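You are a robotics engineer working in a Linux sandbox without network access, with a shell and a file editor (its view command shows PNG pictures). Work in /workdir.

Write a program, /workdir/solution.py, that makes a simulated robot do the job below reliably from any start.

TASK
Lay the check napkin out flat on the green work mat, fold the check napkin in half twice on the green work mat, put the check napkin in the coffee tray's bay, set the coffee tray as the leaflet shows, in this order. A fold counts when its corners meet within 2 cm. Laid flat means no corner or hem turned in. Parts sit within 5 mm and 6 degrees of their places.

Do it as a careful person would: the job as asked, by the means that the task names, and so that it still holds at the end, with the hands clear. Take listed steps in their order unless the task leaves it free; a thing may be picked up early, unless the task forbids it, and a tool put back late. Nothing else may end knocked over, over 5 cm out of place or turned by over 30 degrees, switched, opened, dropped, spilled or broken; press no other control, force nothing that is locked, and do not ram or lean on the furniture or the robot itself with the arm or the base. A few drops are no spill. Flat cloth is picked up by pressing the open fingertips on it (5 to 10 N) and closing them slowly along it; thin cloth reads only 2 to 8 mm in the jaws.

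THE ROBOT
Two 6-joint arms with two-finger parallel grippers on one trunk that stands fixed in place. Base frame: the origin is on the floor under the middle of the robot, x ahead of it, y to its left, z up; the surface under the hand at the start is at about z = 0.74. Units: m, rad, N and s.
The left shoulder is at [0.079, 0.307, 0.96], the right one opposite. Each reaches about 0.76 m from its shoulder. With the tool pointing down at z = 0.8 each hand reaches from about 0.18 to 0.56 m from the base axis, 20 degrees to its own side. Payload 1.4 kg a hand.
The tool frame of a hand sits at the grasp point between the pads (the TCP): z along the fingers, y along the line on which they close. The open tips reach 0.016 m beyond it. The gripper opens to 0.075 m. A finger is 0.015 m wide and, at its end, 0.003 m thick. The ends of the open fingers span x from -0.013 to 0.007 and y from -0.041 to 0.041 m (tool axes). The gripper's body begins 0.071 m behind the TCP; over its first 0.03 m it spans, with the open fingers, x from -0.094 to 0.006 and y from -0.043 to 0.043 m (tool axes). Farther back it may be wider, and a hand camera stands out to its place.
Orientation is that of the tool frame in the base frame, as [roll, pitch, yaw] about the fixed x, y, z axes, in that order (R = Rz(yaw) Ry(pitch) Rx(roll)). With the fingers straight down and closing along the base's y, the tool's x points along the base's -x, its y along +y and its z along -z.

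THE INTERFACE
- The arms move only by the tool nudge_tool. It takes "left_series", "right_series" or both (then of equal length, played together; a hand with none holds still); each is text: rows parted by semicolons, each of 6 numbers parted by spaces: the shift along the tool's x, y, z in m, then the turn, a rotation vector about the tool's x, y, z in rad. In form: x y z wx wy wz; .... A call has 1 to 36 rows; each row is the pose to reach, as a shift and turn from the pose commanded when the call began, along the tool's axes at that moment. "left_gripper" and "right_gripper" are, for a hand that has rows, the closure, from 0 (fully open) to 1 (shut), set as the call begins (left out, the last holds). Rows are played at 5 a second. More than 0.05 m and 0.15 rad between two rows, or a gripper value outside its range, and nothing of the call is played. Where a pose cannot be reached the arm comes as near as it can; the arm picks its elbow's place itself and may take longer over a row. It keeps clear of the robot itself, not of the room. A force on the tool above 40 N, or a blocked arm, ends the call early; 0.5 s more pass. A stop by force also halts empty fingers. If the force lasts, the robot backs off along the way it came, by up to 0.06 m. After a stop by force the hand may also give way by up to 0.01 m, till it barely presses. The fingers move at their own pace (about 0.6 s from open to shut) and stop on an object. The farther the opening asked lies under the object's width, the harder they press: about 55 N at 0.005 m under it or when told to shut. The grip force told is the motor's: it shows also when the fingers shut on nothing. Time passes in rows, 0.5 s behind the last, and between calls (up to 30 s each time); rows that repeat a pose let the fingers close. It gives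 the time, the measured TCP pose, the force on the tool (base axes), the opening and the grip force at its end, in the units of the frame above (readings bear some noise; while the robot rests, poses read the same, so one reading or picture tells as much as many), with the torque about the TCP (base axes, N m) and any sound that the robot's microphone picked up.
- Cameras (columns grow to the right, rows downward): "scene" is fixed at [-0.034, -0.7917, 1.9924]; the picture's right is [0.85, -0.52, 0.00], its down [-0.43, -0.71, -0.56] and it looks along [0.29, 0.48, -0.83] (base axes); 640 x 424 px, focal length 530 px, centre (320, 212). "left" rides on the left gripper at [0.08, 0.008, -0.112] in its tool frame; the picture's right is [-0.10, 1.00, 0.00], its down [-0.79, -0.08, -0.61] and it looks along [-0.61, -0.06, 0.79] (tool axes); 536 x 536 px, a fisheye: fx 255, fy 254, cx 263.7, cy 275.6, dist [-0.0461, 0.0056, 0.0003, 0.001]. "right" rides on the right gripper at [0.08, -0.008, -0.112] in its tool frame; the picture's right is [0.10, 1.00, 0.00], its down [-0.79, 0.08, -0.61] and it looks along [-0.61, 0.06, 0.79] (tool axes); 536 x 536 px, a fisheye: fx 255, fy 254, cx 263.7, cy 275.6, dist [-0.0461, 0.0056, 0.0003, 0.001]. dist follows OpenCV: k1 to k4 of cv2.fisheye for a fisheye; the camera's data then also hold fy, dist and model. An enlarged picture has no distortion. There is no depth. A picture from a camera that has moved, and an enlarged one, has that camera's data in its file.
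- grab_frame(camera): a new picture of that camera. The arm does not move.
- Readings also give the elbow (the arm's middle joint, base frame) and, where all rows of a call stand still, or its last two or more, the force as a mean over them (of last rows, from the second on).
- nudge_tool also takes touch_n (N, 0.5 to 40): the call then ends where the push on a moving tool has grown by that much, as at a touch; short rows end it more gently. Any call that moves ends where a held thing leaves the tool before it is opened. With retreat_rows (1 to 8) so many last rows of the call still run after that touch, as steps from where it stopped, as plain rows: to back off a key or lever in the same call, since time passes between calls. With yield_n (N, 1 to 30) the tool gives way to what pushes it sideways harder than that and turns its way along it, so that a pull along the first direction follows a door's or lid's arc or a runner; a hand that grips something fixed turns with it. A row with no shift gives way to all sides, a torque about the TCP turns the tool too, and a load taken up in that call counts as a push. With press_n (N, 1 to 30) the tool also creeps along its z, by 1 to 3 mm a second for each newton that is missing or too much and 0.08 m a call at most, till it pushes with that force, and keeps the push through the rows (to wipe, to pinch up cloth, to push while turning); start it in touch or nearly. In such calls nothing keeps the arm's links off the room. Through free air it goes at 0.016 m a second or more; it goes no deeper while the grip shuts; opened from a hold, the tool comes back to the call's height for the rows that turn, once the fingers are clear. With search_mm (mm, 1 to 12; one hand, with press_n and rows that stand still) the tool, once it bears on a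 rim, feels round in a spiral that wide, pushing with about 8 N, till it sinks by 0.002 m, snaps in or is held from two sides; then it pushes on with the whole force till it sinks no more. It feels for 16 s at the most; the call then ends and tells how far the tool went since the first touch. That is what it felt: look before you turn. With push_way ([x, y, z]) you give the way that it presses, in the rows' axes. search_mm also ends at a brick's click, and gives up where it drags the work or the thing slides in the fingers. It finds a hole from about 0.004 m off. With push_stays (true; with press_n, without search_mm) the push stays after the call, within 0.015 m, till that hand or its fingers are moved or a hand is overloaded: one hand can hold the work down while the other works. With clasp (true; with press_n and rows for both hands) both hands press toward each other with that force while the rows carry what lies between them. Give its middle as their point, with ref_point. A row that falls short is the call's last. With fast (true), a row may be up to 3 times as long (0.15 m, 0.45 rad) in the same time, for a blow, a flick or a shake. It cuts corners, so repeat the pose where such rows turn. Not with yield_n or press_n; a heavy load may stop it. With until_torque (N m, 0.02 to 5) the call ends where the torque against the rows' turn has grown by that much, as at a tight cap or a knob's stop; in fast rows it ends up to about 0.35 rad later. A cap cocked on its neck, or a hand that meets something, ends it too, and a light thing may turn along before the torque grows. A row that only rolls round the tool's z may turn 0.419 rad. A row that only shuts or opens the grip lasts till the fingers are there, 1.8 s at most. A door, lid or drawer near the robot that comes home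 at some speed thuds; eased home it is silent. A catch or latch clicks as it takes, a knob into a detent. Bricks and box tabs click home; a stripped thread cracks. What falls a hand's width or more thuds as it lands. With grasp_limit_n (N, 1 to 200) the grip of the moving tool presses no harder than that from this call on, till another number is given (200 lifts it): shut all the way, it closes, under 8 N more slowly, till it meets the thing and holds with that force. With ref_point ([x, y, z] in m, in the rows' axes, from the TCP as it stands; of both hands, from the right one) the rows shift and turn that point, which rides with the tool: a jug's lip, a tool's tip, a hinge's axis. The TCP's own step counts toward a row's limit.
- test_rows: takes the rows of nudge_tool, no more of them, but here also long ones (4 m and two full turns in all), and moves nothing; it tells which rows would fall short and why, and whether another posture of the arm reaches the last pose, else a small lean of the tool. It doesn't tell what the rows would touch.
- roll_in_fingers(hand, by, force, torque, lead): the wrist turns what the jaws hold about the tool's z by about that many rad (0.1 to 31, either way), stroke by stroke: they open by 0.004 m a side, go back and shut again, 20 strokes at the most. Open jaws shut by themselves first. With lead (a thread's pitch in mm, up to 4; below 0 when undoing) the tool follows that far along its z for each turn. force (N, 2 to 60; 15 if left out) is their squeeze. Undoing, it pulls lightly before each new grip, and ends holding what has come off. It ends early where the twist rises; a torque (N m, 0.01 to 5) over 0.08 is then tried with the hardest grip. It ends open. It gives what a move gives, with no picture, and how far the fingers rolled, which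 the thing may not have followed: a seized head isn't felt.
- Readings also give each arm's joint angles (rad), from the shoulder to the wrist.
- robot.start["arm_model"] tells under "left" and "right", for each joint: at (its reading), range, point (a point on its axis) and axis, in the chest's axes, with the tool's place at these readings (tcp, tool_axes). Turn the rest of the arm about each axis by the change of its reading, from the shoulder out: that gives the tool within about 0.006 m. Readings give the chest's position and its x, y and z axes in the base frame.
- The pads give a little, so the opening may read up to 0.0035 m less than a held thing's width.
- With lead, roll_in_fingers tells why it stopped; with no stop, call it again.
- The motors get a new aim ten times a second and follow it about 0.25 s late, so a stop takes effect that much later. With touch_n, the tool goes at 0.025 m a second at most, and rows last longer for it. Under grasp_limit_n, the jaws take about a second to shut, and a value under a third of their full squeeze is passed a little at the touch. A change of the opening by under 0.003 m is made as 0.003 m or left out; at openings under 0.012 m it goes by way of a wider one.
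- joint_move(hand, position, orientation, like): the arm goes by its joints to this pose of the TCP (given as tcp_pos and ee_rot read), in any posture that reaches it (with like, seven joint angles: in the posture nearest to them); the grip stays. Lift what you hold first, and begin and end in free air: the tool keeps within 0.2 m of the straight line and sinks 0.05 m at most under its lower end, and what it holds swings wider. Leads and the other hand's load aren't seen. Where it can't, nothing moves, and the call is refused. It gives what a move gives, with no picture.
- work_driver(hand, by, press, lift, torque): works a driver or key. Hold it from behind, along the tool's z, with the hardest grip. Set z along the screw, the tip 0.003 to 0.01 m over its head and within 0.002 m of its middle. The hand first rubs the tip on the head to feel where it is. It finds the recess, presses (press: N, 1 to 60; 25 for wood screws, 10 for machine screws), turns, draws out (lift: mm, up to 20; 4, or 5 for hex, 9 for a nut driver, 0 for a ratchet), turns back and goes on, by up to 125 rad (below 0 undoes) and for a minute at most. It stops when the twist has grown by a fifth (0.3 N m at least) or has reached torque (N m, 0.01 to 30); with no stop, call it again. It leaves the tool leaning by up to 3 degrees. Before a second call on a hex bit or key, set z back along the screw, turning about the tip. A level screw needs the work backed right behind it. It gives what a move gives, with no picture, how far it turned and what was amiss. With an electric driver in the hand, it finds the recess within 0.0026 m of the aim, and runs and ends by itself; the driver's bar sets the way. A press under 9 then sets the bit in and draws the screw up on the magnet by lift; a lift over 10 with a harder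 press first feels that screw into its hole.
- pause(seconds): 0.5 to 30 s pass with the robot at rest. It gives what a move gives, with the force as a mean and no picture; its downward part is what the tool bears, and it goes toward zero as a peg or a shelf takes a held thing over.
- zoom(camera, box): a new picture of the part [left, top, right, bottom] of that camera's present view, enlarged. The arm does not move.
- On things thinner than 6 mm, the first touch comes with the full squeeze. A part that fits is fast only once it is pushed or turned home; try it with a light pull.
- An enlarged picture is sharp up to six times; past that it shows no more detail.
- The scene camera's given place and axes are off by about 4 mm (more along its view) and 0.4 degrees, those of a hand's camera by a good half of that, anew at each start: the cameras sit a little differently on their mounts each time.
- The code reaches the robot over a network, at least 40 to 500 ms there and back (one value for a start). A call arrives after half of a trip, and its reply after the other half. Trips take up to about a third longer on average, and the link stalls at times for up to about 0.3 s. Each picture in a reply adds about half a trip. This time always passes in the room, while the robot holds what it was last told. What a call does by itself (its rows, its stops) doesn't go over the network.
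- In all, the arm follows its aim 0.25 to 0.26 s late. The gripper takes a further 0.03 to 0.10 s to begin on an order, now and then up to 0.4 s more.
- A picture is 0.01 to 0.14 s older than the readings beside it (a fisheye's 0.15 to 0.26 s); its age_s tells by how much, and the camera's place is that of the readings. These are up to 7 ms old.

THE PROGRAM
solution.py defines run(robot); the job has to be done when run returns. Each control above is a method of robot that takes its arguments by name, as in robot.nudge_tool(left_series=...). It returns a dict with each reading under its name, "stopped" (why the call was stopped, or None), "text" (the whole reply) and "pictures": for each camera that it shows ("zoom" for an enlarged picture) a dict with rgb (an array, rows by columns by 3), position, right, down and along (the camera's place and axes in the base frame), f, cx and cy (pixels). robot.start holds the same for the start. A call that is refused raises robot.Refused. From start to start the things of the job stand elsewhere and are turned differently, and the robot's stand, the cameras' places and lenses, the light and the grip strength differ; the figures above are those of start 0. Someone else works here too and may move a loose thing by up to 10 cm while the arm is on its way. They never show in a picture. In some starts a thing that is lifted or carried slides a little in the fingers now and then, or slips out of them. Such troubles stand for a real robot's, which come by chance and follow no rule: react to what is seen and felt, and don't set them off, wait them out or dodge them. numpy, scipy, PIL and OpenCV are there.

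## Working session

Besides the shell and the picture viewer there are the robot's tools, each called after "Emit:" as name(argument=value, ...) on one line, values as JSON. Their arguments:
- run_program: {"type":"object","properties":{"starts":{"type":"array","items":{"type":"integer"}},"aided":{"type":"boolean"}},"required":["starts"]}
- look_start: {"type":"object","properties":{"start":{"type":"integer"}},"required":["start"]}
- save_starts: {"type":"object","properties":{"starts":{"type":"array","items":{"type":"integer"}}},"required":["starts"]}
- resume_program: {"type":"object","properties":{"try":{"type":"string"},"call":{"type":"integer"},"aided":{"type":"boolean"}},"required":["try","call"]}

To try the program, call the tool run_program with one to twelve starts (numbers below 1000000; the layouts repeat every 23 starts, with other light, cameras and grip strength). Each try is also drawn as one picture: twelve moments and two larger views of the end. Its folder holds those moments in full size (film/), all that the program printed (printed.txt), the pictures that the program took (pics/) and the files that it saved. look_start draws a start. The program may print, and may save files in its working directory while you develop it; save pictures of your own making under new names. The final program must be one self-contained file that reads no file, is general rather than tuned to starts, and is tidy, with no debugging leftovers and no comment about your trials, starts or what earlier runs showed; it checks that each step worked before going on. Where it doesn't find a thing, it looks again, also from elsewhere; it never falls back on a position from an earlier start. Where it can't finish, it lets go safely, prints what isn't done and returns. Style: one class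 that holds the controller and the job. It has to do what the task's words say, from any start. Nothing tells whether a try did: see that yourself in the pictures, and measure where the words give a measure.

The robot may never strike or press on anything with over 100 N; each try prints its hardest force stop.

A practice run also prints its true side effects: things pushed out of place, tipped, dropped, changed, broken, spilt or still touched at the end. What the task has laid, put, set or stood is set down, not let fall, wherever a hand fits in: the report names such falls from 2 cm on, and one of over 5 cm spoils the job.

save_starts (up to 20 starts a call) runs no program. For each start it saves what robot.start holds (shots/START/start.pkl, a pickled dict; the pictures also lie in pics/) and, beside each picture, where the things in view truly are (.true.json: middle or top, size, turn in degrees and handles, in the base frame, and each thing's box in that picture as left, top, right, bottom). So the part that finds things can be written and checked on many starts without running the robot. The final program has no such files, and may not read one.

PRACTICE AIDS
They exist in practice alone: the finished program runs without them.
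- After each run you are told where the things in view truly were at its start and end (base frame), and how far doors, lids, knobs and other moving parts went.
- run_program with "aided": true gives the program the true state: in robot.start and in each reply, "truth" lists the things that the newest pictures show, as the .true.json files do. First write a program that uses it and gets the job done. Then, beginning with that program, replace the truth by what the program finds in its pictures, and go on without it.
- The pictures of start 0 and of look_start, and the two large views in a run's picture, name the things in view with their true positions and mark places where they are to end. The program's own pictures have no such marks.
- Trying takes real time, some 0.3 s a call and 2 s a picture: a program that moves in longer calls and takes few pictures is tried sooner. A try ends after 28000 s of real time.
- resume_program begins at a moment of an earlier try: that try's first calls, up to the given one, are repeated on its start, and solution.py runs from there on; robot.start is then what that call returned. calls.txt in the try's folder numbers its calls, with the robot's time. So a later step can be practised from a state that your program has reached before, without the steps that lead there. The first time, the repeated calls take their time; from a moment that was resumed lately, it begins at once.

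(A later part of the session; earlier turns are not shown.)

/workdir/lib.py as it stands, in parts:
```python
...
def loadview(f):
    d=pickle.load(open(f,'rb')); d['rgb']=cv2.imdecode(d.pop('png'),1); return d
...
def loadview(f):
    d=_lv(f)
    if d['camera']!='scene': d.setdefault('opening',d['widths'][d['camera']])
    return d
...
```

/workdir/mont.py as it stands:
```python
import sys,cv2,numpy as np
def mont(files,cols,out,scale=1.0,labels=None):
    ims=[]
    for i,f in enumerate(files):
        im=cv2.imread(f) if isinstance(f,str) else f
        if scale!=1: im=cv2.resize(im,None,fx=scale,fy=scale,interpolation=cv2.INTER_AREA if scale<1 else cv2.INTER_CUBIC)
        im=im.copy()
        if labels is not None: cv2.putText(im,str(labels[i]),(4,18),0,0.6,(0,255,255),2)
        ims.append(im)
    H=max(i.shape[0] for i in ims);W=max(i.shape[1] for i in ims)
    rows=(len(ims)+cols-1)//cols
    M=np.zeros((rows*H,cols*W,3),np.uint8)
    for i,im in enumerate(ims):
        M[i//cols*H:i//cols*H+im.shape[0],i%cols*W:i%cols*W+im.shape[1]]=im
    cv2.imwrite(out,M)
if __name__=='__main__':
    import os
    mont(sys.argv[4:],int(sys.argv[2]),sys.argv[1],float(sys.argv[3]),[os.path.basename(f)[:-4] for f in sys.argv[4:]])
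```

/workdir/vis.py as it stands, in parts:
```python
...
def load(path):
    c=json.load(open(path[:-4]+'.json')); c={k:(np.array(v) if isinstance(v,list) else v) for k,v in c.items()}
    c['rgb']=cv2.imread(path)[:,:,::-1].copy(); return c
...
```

```bash
cd /workdir && cat src/m_parts.py src/c_tray.py src/e_parts.py
```

```text
    # ------------------------------------------------------------ setting the crockery

    def set_parts(self, tray=None):
        """Kind and foot of the parts that stand in the coffee tray."""
        return [(kind, seat_of(self.tray if tray is None else tray, kind, hole)) for kind, hole in SETTING[:self.done]]

    def room_for_hand(self, tips, axes, opening, parts):
        """How far the left hand stays from parts, the trunk and the leaflet, in rows of poses."""
        balls = hand_balls(opening)
        points = tips[:, None] + balls[:, :3] @ axes.transpose(0, 2, 1)
        leaflet = 0.19 + 0.2 * (points[..., 2] - TABLE) - unplaced(self.crockery, points)[..., 0]
        walls = (np.minimum(points[..., 0] - TRUNK + 0.015, leaflet) - balls[:, 3]).min(1)
        return np.minimum(walls, room_among(parts, points, balls[:, 3]))

    def plan_grip(self, kind, foot, seat, others):
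        """The lean in which to handle a part, and the headings in which to take and to set it."""
        arm, width = self.arms["left"], PARTS[kind]["width"]
        leans, turns = np.arange(0, 46, 5), np.arange(-100, 101, 10)
        merits, headings = [], []
        for place, opening in ((foot, width + TAKE_GAP), (seat, width + SET_GAP)):
            headings.append(heading_of(place[:2] - self.shoulder("left")) + turns)
            poses = [gripping(kind, place, heading, lean) for lean in leans for heading in headings[-1]]
            tips, axes = map(np.array, zip(*poses))
            reached = inverse(arm, tips - 0.01 * UP, axes)[1] & inverse(arm, at_height(tips, TABLE + 0.155), axes)[1]
            room = self.room_for_hand(tips, axes, opening, [part for part in others if length(part[1][:2] - place[:2]) > 0.01])
            merit = np.where(reached & (room > 0.001), np.log(np.clip(room, 0.001, 0.014)), -np.inf)
            merits.append(merit.reshape(len(leans), -1) - 0.003 * np.abs(turns))
        total = merits[0].max(1) + merits[1].max(1) - 0.012 * leans
        best = total.argmax()
        if np.isinf(total[best]):
            raise Trouble(f"the hand can't get at the {kind}")
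        self.pr("PLAN", kind, leans[best], [(round(h[m[best].argmax()]), turns[m[best].argmax()], round(1000 * np.exp(m[best].max() + 0.003 * abs(turns[m[best].argmax()])))) for h, m in zip(headings, merits)])
        return leans[best], *(heading[merit[best].argmax()] for heading, merit in zip(headings, merits))

    def survey_parts(self):
        """Kind and foot of the parts that are still to be set; of two alike, the plainer one first."""
        hand, kinds, views = "left", [kind for kind, _ in SETTING[self.done:]], []
        places = placed(self.crockery, grid((-0.03, 0), CROCKERY_HALF + [0.04, 0.09], 0.003))
        for *place, z, turn in ((-0.03, 0, 0.17, 0), (-0.09, -0.1, 0.17, 25), (-0.03, 0.1, 0.17, -25),
                                (0.04, -0.06, 0.19, 15), (-0.1, 0, 0.22, 0)):
            place = placed(self.crockery, place)
            stance = self.stance(hand, place, [(self.crockery[2] + turn, 0)], (TABLE + z,))
            if not stance:
                continue
            self.travel({hand: standing(place, z, *stance), "right": self.parked("right")},
                        opening={hand: JAW}, hold=1)
            views.append(self.look(hand))
            self.sight_tray(views[-1])
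            if len(views) > 1:
                found = find_parts(list(map(self.calibrated, views)), self.crockery, kinds, places,
                                   ~within(self.tray, TRAY_HALF + 0.015, places), self.set_parts())
                self.found(found)
                if min(score for score, _, _ in found) > 0.5:
                    break
        return [(kind, foot) for score, kind, foot in found if score > 0.35]

    def carried(self, offset):
        """Where a point is that rides with the left hand."""
        tip, axes = self.pose("left")
        return tip + axes @ offset

    def approach(self, target, axes, offset, within):
        """Bring a point that rides with the left hand down to a target. Each joint turns one way
        only, so that friction holds the arm back alike on the further way down."""
        hand, arm = "left", self.arms["left"]
        tip = target - axes @ offset + max(0, self.goal[hand][0][2] - self.pose(hand)[0][2]) * UP
        self.move({hand: (tip + 0.018 * UP, axes)}, pace=0.02)
        for _ in range(4):
            joints, reached = inverse(arm, tip + np.outer((0.018, 0.008, 0), UP), [axes] * 3)
            if not reached.all():
                raise Trouble("a pose is out of reach")
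            lag = np.sign(joints[2] - joints[0]) * FRICTION_LAG
            self.play({hand: list(joints[[0, 0, 0, 1, 2]] + np.outer((-1.5, -1.5, 0.5, 1, 1), lag))})
            arm.update(joints=joints[2], lag=lag)
            self.goal[hand] = tip, axes
            miss = self.carried(offset) - target
            self.pr("APPR", (1000 * miss).round(1))
            if length(miss * [1, 1, 0.4]) < within:
                return
            tip = tip - 0.8 * miss

    def sink(self, level, depth, axes, offset):
        """Lower the part in the jaws from an approach into a hole, pressing lightly. Where it comes
        to bear, rub it to and fro till it drops in. Gives how far above the hole's floor it stays."""
        hand = "left"
        floor = self.goal[hand][0] + (level - self.carried(offset)[2]) * UP
        for step in np.arange(depth - 0.005, -0.006, -0.004):
            self.move({hand: (floor + step * UP, axes)}, pace=0.005)
            for radius, turn, leeway in ((0.007, 0, 0.001), (0.011, 45, 0.003), (0, 0, 0.003)):
                height = self.carried(offset)[2] - level
                self.pr("STEP %.0f %.1f" % (1000 * step, 1000 * height), self.reply["left_contact_force"])
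                if height < max(step + 0.0032, leeway):
                    break
                if not radius:
                    return height
                strokes = radius * way(heading_of(axes[:, 1]) + turn + np.array([0, 180, 90, 270]))
                self.move({hand: [(floor + np.r_[stroke, step], axes) for stroke in (*strokes, (0, 0))]}, pace=0.005)
        return height

    def holds(self, kind):
        return abs(self.width("left") - PARTS[kind]["width"] + 0.001) < 0.005

    def take_part(self, kind, foot, heading, lean, others):
        """Look closely at a part and grip it. Gives the way from the fingertips to its foot, in
        the tool's axes."""
        hand = "left"
        tip, axes = gripping(kind, foot, heading, lean)
        self.travel({hand: (at_height(tip, foot[2] + height_of(kind) + 0.018), axes)},
                    opening={hand: PARTS[kind]["width"] + TAKE_GAP}, pace=0.035, hold=1)
        view, near = self.look(hand), grid(foot, 0.016, 0.002)
        ahead = [part for part in others if length(part[1] - view["position"]) < length(foot - view["position"])]
        score, _, foot = find_parts([view], self.crockery, [kind], near, True, ahead)[0]
        if score < (0.45 if kind == "tumbler" else 0.3):
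            raise Trouble(f"the {kind} has moved")
        foot = refine_part(view, kind, foot, covered(view, ahead, 0))
        self.note("close %.2f" % score, kind, foot)
        tip, axes = gripping(kind, foot, heading, lean)
        self.move({hand: (at_height(tip, self.goal[hand][0][2]), axes)})
        self.approach(tip, axes, np.zeros(3), within=0.0025)
        self.jaws({hand: 0}, grasp_limit_n=GRIP_FORCE)
        self.pr("GRIP", kind, self.width(hand))
        if not self.holds(kind):
            raise Trouble(f"the {kind} isn't in the jaws")
        self.goal[hand] = tip, axes = self.pose(hand)
        return (foot - tip) @ axes * [1, 0, 1]

    def carry_part(self, kind, offset, seat, heading, others):
        """Carry the part in the jaws over a seat, as low as the others and the arm's sag allow."""
        hand = "left"
        tip, axes = self.goal[hand]
        foot = tip + axes @ offset
        shares = np.linspace(0, 1, 25)
        turned = about_z(shares * wrap(heading - heading_of(axes[:, 1]) + 90)) @ axes
        ring = at_height(radius_of(kind) * way(np.arange(0, 360, 20)), 0.0)
        for z in np.arange(max(seat[2], BAY_FLOOR) + 0.027, TABLE + 0.1, 0.005):
            feet = at_height(foot + shares[:, None] * (seat - foot), z)
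            tips = feet - turned @ offset
            room = np.minimum(room_among(others, feet[:, None] + ring, 0),
                              self.room_for_hand(tips, turned, self.width(hand), others))
            if room.min() > max(0.009, min(0.013, room[0], room[-1]) - 0.001):
                break
        self.pr("CARRY", kind, round(z - TABLE, 3), room.min().round(3))
        poses = list(zip(tips + SAG * UP, turned))
        self.move({hand: poses[0]}, pace=0.015)
        self.move({hand: poses[3::3]}, pace=0.03, hold=1)
        if not self.holds(kind):
            raise Trouble(f"the {kind} has slipped")

    def sight_seat(self, kind, hole, offset, resting_at=None):
        """Where the left hand's camera sees the seat of the part in the jaws, and the way from the
        fingertips to the part's foot; that is measured anew if the foot rests at a known height."""
        view = self.look("left")
        tip, axes = view["hand"]
        parts = self.set_parts() + [(kind, tip + axes @ offset)]
        leeway = np.array([0.012, 0.012, 0.03, 0.008, 0.008, 0.004])
        change, _, share, miss = fit_cork(view, self.tray, tip, leeway, parts)
        if share < 0.4 or miss > 0.5:
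            raise Trouble("the coffee tray has moved")
        seat, turn = seat_of(self.tray, kind, hole), rotation(change[:3])
        seen = tip + (seat - change[3:] - tip) @ turn
        self.pr("SEAT", kind, "share %.2f miss %.2f" % (share, miss), (1000 * (seen - seat)).round(1), np.degrees(change[:3]).round(1))
        self.note("held", kind, tip + axes @ offset - seen)
        if resting_at:
            fitted = shifted(view, change, tip)
            foot = at_height(tip + change[3:] + turn @ axes @ offset, resting_at)
            if kind != "lid":       # on its pot, it shows too little outline
                foot = refine_part(fitted, kind, foot, hole_edges(fitted, self.tray))
            self.pr("REST", (1000 * (foot - seat)).round(1), (1000 * ((foot - tip - change[3:]) @ turn @ axes - offset)).round(1))
            offset = (foot - tip - change[3:]) @ turn @ axes
        return seen, offset

    def seat_part(self, kind, hole, offset, others):
        """Lower the part in the jaws into its seat. If it stays too high, it has missed the hole
        or slid in the fingers: rest it on the hole's rim, measure it there and try again."""
        hand, depth = "left", PLUG if kind == "lid" else CORK_TOP - BAY_FLOOR
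        axes = self.goal[hand][1]
        seat, offset = self.sight_seat(kind, hole, offset)
        for tries_left in (2, 1, 0):
            self.approach(seat + (depth + 0.007) * UP, axes, offset, within=0.0013)
            height = self.sink(seat[2], depth, axes, offset)
            self.note("down", kind, self.carried(offset) - seat)
            if height < 0.003:
                return
            tip = seat - axes @ offset
            over = tip + (height + depth + 0.008) * UP
            self.move({hand: (over, axes)}, pace=0.01)
            if tries_left:
                sides = np.outer((-0.009, 0.009), axes[:, 1])
                aside = sides[self.room_for_hand(tip + sides, np.array([axes] * 2), self.width(hand), others).argmax()]
                self.approach(seat + aside + (height + depth + 0.005) * UP, axes, offset, within=0.002)
                rest = self.goal[hand][0] - (height + 0.01) * UP
                self.move({hand: (rest, axes)}, pace=0.005)
                seat, offset = self.sight_seat(kind, hole, offset, seat_of(self.tray, kind, hole)[2] + depth)
                self.move({hand: self.raised(hand, self.pose(hand)[0][2] + 0.015)})
        raise Trouble(f"the {kind} doesn't go into its place")

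    def set_part(self):
        """Do the leaflet's next step. A part that can't be set is put back."""
        hand, (kind, hole) = "left", SETTING[self.done]
        loose = self.survey_parts()
        foot = next((foot for found, foot in loose if found == kind), None)
        if foot is None:
            raise Trouble(f"the {kind} isn't found")
        others = [part for part in loose if part[1] is not foot] + self.set_parts()
        seat = seat_of(self.tray, kind, hole)
        lean, take, put = self.plan_grip(kind, foot, seat, others)
        offset = None
        try:
            offset = self.take_part(kind, foot, take, lean, others)
            self.carry_part(kind, offset, seat, put, others)
            self.seat_part(kind, hole, offset, [part for part in others if length(part[1][:2] - seat[:2]) > 0.01])
            self.done += 1
        except Trouble as trouble:
            self.pr("FAILED", trouble)
            if offset is not None and self.holds(kind):
                self.carry_part(kind, offset, foot, take, others)
                axes = self.goal[hand][1]
                self.move({hand: (foot - 0.003 * UP - axes @ offset, axes)}, pace=0.01)
            raise
        finally:
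            self.jaws({hand: PARTS[kind]["width"] + SET_GAP})
            self.move({hand: self.raised(hand)}, pace=0.025, hold=1)
        self.snap_set(kind)

    def set_the_tray(self):
        """Bring the coffee tray beside the crockery and go through the leaflet's steps."""
        for _ in range(len(SETTING) + 8):
            try:
                self.slide_tray(self.beside, within=0.05 if self.done else 0.02)
                self.set_part()
            except Trouble as trouble:
                self.pr("FAILED", trouble)
                self.withdraw()
            if self.done == len(SETTING):
                return
            self.save("p%d" % self.done)
        raise Trouble("the coffee tray can't be set")

# ---------------------------------------------------------------- finding the trays and the mat

def cork_pattern(own):
    """One on the cork and zero in its holes and round it, with the cork's middle as origin."""
    near, far, half = CORK_SPAN
    x, y = own[..., 0] + (near + far) / 2, own[..., 1]
    beyond = np.maximum(np.maximum(near - x, x - far), np.abs(y) - half)
    value = beyond < 0
    for hole_x, hole_y, radius in HOLES.values():
        value &= np.hypot(x - hole_x, y - hole_y) > 0.9 * radius
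    return np.where(beyond < 0.016, value, np.nan)


def cork_outline():
    """Points on the holes' rims and on the cork's sides, and the way off the cork at each."""
    near, far, half = CORK_SPAN
    ring, run = way(np.arange(0, 360, 12)), np.linspace(-0.85, 0.85, 18)[:, None]
    middle, halves = np.array([(near + far) / 2, 0]), np.array([(far - near) / 2, half])
    points = [np.array(hole[:2]) + hole[2] * ring for hole in HOLES.values()]
    points += [middle + halves * (way(side) + run * way(side + 90)) for side in (0, 90, 180, 270)]
    return np.vstack(points), np.vstack([-ring] * len(HOLES) + [way(np.repeat([0, 90, 180, 270], len(run)))])


def corkness(rgb):
    return np.clip(rgb[..., 0] - 0.6 * rgb[..., 2], 0, None)


def search_cork(view, middle, half, headings):
    """Score and rough pose of the coffee tray near a place."""
    places = grid(middle, np.asarray(half) + 0.15, 0.005)
    image, seen = corkness(from_above(view, places, CORK_TOP)), unhidden(view, at_height(places, CORK_TOP))
    image[~seen] = 0.4 * np.percentile(image, 98)
    score, pose = best_match(image, places, cork_pattern, 0.175, headings, margin=0.15)
    return score, np.r_[placed(pose, [-np.mean(CORK_SPAN[:2]), 0]), pose[2]]


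def fit_cork(view, tray, pivot, leeway, parts=()):
    """The camera's change that lays the cork's outline on its edges, its covariance, the share
    of the outline that was found, and the median miss in pixels. Parts hide some of it."""
    own, outward = cork_outline()
    points = at_height(placed(tray, own), CORK_TOP)
    outward = at_height(outward, 0.0) @ about_z(tray[2]).T
    shown = unhidden(view, points + 0.008 * outward) & (sample(covered(view, parts) * 1.0, project(view, points)) == 0)
    points, outward = points[shown], outward[shown]
    if shown.sum() < 20:
        return np.zeros(6), np.eye(6), 0.0, np.inf
    image = corkness(view["rgb"])
    scale = view["f"] / length(points.mean(0) - view["position"])
    leeway = np.r_[leeway, 0.5]     # the last unknown: how many pixels the bright cork blooms
    change = np.zeros(7)
    for reach in (0.009, 0.006, 0.004, 0.002, 0.001):
        pixels, across, offsets, values = edge_profiles(
            image, shifted(view, change[:6], pivot), points, outward, max(reach * scale, 1.5) + 1.5)
        level = np.percentile(values[:, 0], 80)
        fall = values[:, :-4] - values[:, 4:]
        edge = (fall[:, 1:-1] >= fall[:, :-2]) & (fall[:, 1:-1] > fall[:, 2:])
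        edge &= (fall[:, 1:-1] > 0.06 * level) & (values[:, :-6] > 0.65 * level)
        seen = edge.any(1)
        if seen.mean() < 0.15:
            return change[:6], np.eye(6), 0.0, np.inf
        edges = (pixels + offsets[3:-3][edge.argmax(1)][:, None] * across)[seen]

        def misses(change):
            off = project(shifted(view, change[:6], pivot), points[seen]) - edges
            return np.r_[(off * across[seen]).sum(1) + change[6], change / leeway]

        fit = least_squares(misses, change, loss="cauchy", f_scale=0.7, x_scale=leeway, max_nfev=15)
        change = fit.x
    miss = np.abs(fit.fun[:-7])
    covariance = np.linalg.inv(fit.jac.T @ fit.jac + np.diag(0.1 / leeway ** 2))[:6, :6]
    return change[:6], covariance, (miss < 0.8).sum() / len(seen), np.median(miss)


def greenness(rgb):
    red, blue = tints(rgb)
    return np.clip(np.minimum(-(red + blue) / 2, -2 * red), 0, 0.2)


def crockery_pattern(own):
    beyond = (np.abs(own) - CROCKERY_HALF).max(-1)
    return np.where(beyond < 0.025, beyond > 0, np.nan)


def survey_mat(views, tray):
    """The x of the mat's near edge, and the crockery tray's pose and score."""
    places = grid((0.5, 0.15), (0.45, 0.65), 0.005)
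    green = np.max([greenness(from_above(view, places, TABLE + 0.003)) for view in views], 0)
    profile = np.percentile(green[:, np.abs(places[0, :, 1] - 0.05) < 0.4], 80, axis=1)
    near = places[(np.convolve(profile > 0.5 * profile.max(), np.ones(4))[3:] == 4).argmax(), 0, 0] - 0.0025
    on_mat = (places[..., 0] > near) & (places[..., 0] < near + MAT_DEPTH) & ~within(tray, TRAY_HALF + 0.02, places)
    white = np.max([from_above(view, places, TABLE + 0.003).min(-1) for view in views], 0)
    lure = np.where(on_mat, green + 0.1 * (1 - np.minimum(white / 160, 1)), 0.15).astype(np.float32)
    score, crockery = best_match(lure, places, crockery_pattern, 0.24, np.arange(-30, 31, 3), 0.1)
    return near, crockery, score


# ---------------------------------------------------------------- finding the crockery

def height_of(kind):
    return max(PARTS[kind]["profile"][-1][0], KNOB)


def radius_of(kind):
    return PARTS[kind]["profile"][1][1]


def shades(view):
    """The brightness and both tints of each pixel, as logarithms."""
    rgb = cv2.GaussianBlur(view["rgb"].astype(np.float32), (0, 0), 0.8)
    return np.dstack([np.log(rgb.mean(-1) + 8), *tints(rgb)])


def values_at(image, pixels):
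    """As sample, for rows of pixels; not a number outside the picture."""
    return cv2.remap(image, pixels.astype(np.float32), None, cv2.INTER_LINEAR, borderValue=(np.nan,) * 4)


def covered(view, parts, margin=0.002):
    """Which pixels parts, given as (kind, foot), may cover."""
    mask = np.zeros(view["rgb"].shape[:2], np.uint8)
    for kind, foot in parts:
        ring = at_height((radius_of(kind) + margin) * way(np.arange(0, 360, 15)), 0.0)
        tops = ring + PARTS[kind]["profile"][-1][0] * UP, 0.35 * ring + height_of(kind) * UP
        pixels = project(view, foot + np.vstack([ring, *tops]))
        pixels = pixels[(np.abs(pixels) < 2000).all(1)]
        if len(pixels) > 2:
            cv2.fillConvexPoly(mask, cv2.convexHull(np.rint(pixels).astype(np.int32)), 1)
    return mask > 0


def part_edges(kind, eye, feet):
    """For rows of places, points on a part's outline as seen from the eye, and the way outward at
    each. The last ones lie on the rim of its mouth."""
    part = PARTS[kind]
    (low, foot), (high, body), (top, lip) = (part["profile"][i] for i in (0, 1, -1))
    side = np.degrees(np.arccos(np.minimum(body / length(eye[:2] - feet[:, :2]), 1)))[:, None]
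    arc, rise = np.linspace(-1, 1, 15), np.linspace(0.1, 0.9, 2 + int(high / 0.01))
    pieces = [(side * arc, foot, low), (180 + (180 - side) * arc, lip, top)]
    pieces += [(sign * side + 0 * rise, foot + rise * (body - foot), low + rise * (high - low)) for sign in (-1, 1)]
    if part["mouth"]:
        pieces.append((0 * side + np.arange(MOUTH_POINTS) * 360 / MOUTH_POINTS, part["mouth"], top))
    angle, radius, height = (np.hstack([np.broadcast_to(piece[i], piece[0].shape) for piece in pieces])
                             for i in range(3))
    outward = at_height(way(angle + heading_of(eye - feet)[:, None]), 0.0)
    return feet[:, None] + radius[..., None] * outward + height[..., None] * UP, outward


def across_edges(view, image, kind, feet, step):
    """The image's values a step inside and outside of a part's edges; not a number where hidden."""
    points, outward = part_edges(kind, view["position"], feet)
    hidden = np.where(unhidden(view, points), 0, np.nan)[..., None]
    return [hidden + np.atleast_3d(values_at(image, project(view, points + sign * step * outward)))
            for sign in (-1, 1)]


def against_white(view, crockery):
    """The view's shades, less those of the white crockery tray."""
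    image = shades(view)
    floor = at_height(placed(crockery, grid((0, 0), CROCKERY_HALF - 0.015, 0.005)), CROCKERY_FLOOR)
    values = values_at(image, project(view, floor))[unhidden(view, floor)]
    values = values[values[:, 0] >= np.nanmedian(values[:, 0])] if len(values) > 50 else image.reshape(-1, 3)
    return image - np.nanmedian(values, 0)


def ramp(values, *knots):
    """Rises from zero to one between the first two knots, and falls again between two more."""
    return np.interp(values, knots, [0, 1, 1, 0][:len(knots)])


def has_colour(kind, values):
    light, red, blue = np.moveaxis(values, -1, 0)
    if kind == "beaker":
        return ramp(blue - red, 0.1, 0.3) * ramp(blue, 0.03, 0.15)
    if kind == "tumbler":
        return ramp(light, -0.95, -0.75) * ramp(red, -0.33, -0.24, 0.02, 0.06) * ramp(blue, -0.25, -0.15, 0.1, 0.18)
    if kind == "pourer":
        return ramp(light, -1.5, -1.2) * ramp(-np.hypot(red, blue), -0.2, -0.1)
    return ramp(-blue, 0.15, 0.35) * ramp(red, -0.12, -0.04, 0.45, 0.6)


def likeness(view, image, kind, feet):
    """How well a picture bears out a part at each of these places; at most one."""
    inner, outer = across_edges(view, image, kind, feet, 0.0022 if kind == "pourer" else 0.0035)
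    rim = inner.shape[1] - MOUTH_POINTS * bool(PARTS[kind]["mouth"])
    light, red, _ = np.moveaxis(inner - outer, -1, 0)
    colour = has_colour(kind, inner)
    if kind == "pourer":        # white on white, it is told by its dark mouth
        mouth = np.tanh(-light / 0.2) * ramp(outer[..., 0], -0.5, -0.2) * has_colour(kind, outer)
        mouth = np.nan_to_num(mouth, nan=0.3)[:, rim:].reshape(len(feet), 4, -1).mean(2)
        body = np.nan_to_num(colour * ramp(inner[..., 0], -0.7, -0.4), nan=0.8)[:, :rim].mean(1)
        return body * np.sort(mouth)[:, :2].mean(1)
    if kind == "tumbler":       # glass makes white greener and the mat lighter
        on_white = (outer[..., 0] > -0.55) & (outer[..., 1] > -0.1)
        marks = colour * np.where(on_white, np.tanh(-(red + 0.15 * light) / 0.03),
                                  np.tanh(light / 0.12) * (inner[..., 1] < -0.04))
    else:
        marks = colour - has_colour(kind, outer)
    return np.nan_to_num(marks[:, :rim], nan=0.3).mean(1)


def find_parts(views, crockery, kinds, places, allowed, others=()):
    """Score, kind and foot of the best matches for these kinds of parts on a grid of places, where
    that is allowed. Two of the views must agree; others are known to stand there."""
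    images = [against_white(view, crockery) for view in views]
    on_tray = within(crockery, CROCKERY_HALF, places)
    feet = at_height(places, np.where(on_tray, CROCKERY_FLOOR, TABLE))
    found, known = [], list(others)
    for kind in filter(kinds.count, PARTS):
        masked = [np.where(covered(view, known)[..., None], np.nan, image) for view, image in zip(views, images)]
        walls = [project(view, feet + 0.5 * PARTS[kind]["profile"][1][0] * UP
                         + 0.7 * radius_of(kind) * unit((view["position"] - feet) * [1, 1, 0])) for view in views]
        trials = allowed & np.any([has_colour(kind, values_at(*pair)) > 0.3 for pair in zip(masked, walls)], 0)
        scores = np.zeros((len(views), *trials.shape), np.float32)
        if trials.any():
            scores[:, trials] = [likeness(view, image, kind, feet[trials]) for view, image in zip(views, masked)]
        nearby = np.sort([cv2.dilate(each, np.ones((3, 3))) for each in scores], 0)
        score = (0.1 * scores.mean(0) + 0.9 * nearby[-2:].mean(0)) * np.where(on_tray, 1, 0.8)
        for _ in range(kinds.count(kind)):
            for other, foot in known:
                score[length(places - foot[:2]) < radius_of(kind) + radius_of(other) - 0.003] = 0
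            known.append((kind, feet.reshape(-1, 3)[score.argmax()]))
            found.append((score.max(), *known[-1]))
    return found


def refine_part(view, kind, foot, masked):
    """The place near a foot at which a part's outline lies on the strongest edges, outside a mask."""
    image = np.where(masked[..., None], np.nan, shades(view))
    for cell, half, step in ((0.001, 0.007, 0.001), (0.0004, 0.0016, 0.0007)):
        feet = at_height(grid(foot, half, cell).reshape(-1, 2), foot[2])
        inner, outer = across_edges(view, image, kind, feet, step)
        contrast = np.sqrt(length((inner - outer) * [1, 2, 2]))
        foot = feet[np.nan_to_num(contrast, nan=np.nanmean(contrast)).sum(1).argmax()]
    return foot


def hole_edges(view, tray):
    """Which pixels lie on the edges of the cork's holes."""
    mask = np.zeros(view["rgb"].shape[:2], np.uint8)
    for (*middle, radius), z in product(HOLES.values(), (BAY_FLOOR, CORK_TOP)):
        pixels = project(view, at_height(placed(tray, middle + radius * way(np.arange(0, 360, 10))), z))
        if np.abs(pixels).max() < 2000:
            cv2.polylines(mask, [np.rint(pixels).astype(np.int32)], True, 1, 2)
    return mask > 0


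def seat_of(tray, kind, hole):
    """Where a part's foot belongs."""
    return at_height(placed(tray, HOLES[hole]), BAY_FLOOR + LID_SEAT * (kind == "lid"))


def gripping(kind, foot, heading, lean):
    """The pose in which the pads lie on both sides of a part's axis."""
    axes, grip = pointing(heading, lean), PARTS[kind]["grip"]
    return foot + grip * UP + axes @ [0.003, 0, min(0.014, height_of(kind) - grip + 0.002)], axes


def hand_balls(opening):
    """As BULK, but with the fingers' plates in detail."""
    plates = [[x, side * (opening / 2 + 0.003), -back, 0.004] for side in (-1, 1)
              for back in (0.003, 0.015, 0.03, 0.045, 0.06)
              for x in np.linspace(0.003, -0.009 - 0.93 * back, 2 + int(back / 0.012))]
    return np.vstack([BULK[1:], plates, [[x, 0, -0.13, 0.033] for x in (0.02, 0.05, 0.08)]])


def room_among(parts, points, radii):
    """For rows of balls, how far they stay from parts."""
    gaps = [np.ones(points.shape[:-1])]
    for kind, foot in parts:
        beyond = [length(points[..., :2] - foot[:2]) - radius_of(kind), points[..., 2] - foot[2] - height_of(kind)]
        gaps.append(np.hypot(*np.maximum(beyond, 0)))
    return (np.min(gaps, 0) - radii).min(-1)
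```

```bash
cd /workdir; cat lr.sh tops.py; cat t70.py
```

```text
#!/bin/bash
for d in $(for r in "$@"; do ls -d runs/${r}*; done); do echo == $d; grep -h "^L \|^TROUBLE\|SAVED [a-uw-z]\|^FAILED\|^SLANT\|^END\|^ATTEMPT${X:+\|$X}" $d/log.txt | cut -c1-${W:-170}; tail -n 2 $d/printed.txt | cut -c1-200; done
import cv2,glob,sys,numpy as np,os
K=float(os.environ.get('K',.5)); rows=[]
for d in sorted(x for a in sys.argv[1:] for x in glob.glob(f'runs/{a}*')):
    fs=sorted(glob.glob(d+'/top*.png'))[-int(os.environ.get('N',9)):]; r=[]
    for f in fs:
        im=cv2.imread(f); m=int(im.shape[0]*.1); im=cv2.resize(im[m:-m,m:-m],(int(380*K),)*2,interpolation=cv2.INTER_AREA); cv2.putText(im,d.split('start')[1]+':'+f.split('top')[1][:-4],(2,12),0,.42,(0,255,255),1); r.append(im)
    if r: rows.append(np.hstack(r))
W=max(r.shape[1] for r in rows); cv2.imwrite('v/a.png',np.vstack([np.pad(r,((0,0),(0,W-r.shape[1]),(0,0))) for r in rows]))
from lib import *
ims=[];names=[]
for d in ('100_start39','100_start41','100_start42','100_start43'):
    fs=sorted(glob.glob(f'runs/{d}/view*.pkl'))
    vs=[f for f in fs if pickle.load(open(f,'rb'))['by']=='napkin_in_bay']
    for f in vs[-2:]:
        v=loadview(f); t=thing(v['truth'],'check napkin'); p=project(v,A(t['centre'])[None])[0].astype(int)
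        im=v['rgb'][max(p[1]-85,0):p[1]+85,max(p[0]-95,0):p[0]+95,::-1]
        ims.append(cv2.resize(im,(342,306),interpolation=cv2.INTER_CUBIC)); names.append(d[-2:]+f[-7:-4])
mont(ims,4,'v/a.png',1,names)
```

```bash
cd /workdir && cp -r src src_bak10 && cat lib.py && ls runs/109*/ && cat > t73.py <<'E'
from lib import *
ims=[];names=[]
for d in sorted(glob.glob('runs/109*')+glob.glob('runs/108*')+glob.glob('runs/100_start3*')+glob.glob('runs/100_start41')+glob.glob('runs/101_start48')):
    fs=sorted(glob.glob(f'{d}/view*.pkl'))
    vs=[f for f in fs if pickle.load(open(f,'rb'))['by'] in('napkin_in_bay','shot')]
    for f in vs[:1]:
        v=loadview(f); ims.append(v['rgb'][...,::-1].copy()); names.append(d[5:]+f[-7:-4])
mont(ims,4,'v/a.png',.6,names)
E
python3 t73.py; grep -n "def " ex4.py e*.py | grep -i "skew\|pull\|diag\|square" | head
```

```text
import glob,pickle,json
src=''.join(open(f).read() for f in sorted(glob.glob('/workdir/src/?_*.py')))
exec(src)
np.set_printoptions(precision=4,suppress=True,linewidth=170)
from mont import mont
A=np.array
def loadview(f):
    d=pickle.load(open(f,'rb')); d['rgb']=cv2.imdecode(d.pop('png'),1); return d
def things(st): return json.load(open(f'/workdir/shots/{st%23}/pics/000_scene.true.json'))['things']
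def thing(t,n):
    t=t['things'] if isinstance(t,dict) else t
    r=[x for x in t if x['name']==n]; return r[0] if r else None
class Fake:
    def __init__(s,st): s.start=pickle.load(open(f'/workdir/shots/{st}/start.pkl','rb'))
    def grab_frame(s,camera): return s.start
_lv=loadview
def loadview(f):
    d=_lv(f)
    if d['camera']!='scene': d.setdefault('opening',d['widths'][d['camera']])
    return d
def bgr(rgb): return np.ascontiguousarray(rgb[::-1,::-1,::-1]).astype(np.uint8)
def limits(v):
    out=[]
    for n,h in(('coffee tray',TRAY_HALF),('crockery tray',CROCKERY_HALF)):
        t=thing(v['truth'],n) if v.get('truth') else None
        if t: out.append((A([*t['centre'][:2],t['yaw']+90]),h+0.008))
    return out
def draw(n,k=1.5):
    rgb=n['rgb'].copy(); rgb[~n['free']]*=0.5; im=cv2.resize(bgr(rgb),None,fx=k,fy=k); top=n['places'][-1,-1]
    px=lambda p:tuple(int(x) for x in np.rint(((top-A(p)[:2])[::-1]/CELL+.5)*k-.5))
    return im,px
calls.txt
film
film.png
log.txt
pics
printed.txt
snap001_r_press.png
snap002_r_shut.png
snap003_z_rim.png
snap004_r_down.png
snap005_r_away.png
snap006_z_away.png
snap007_r_pressed.png
snap999_bay.png
solution.py
state_v29.pkl
top029.png
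view026.pkl
view027.pkl
view028.pkl
view029.pkl
view030.pkl
view031.pkl
view032.pkl
view033.pkl
```

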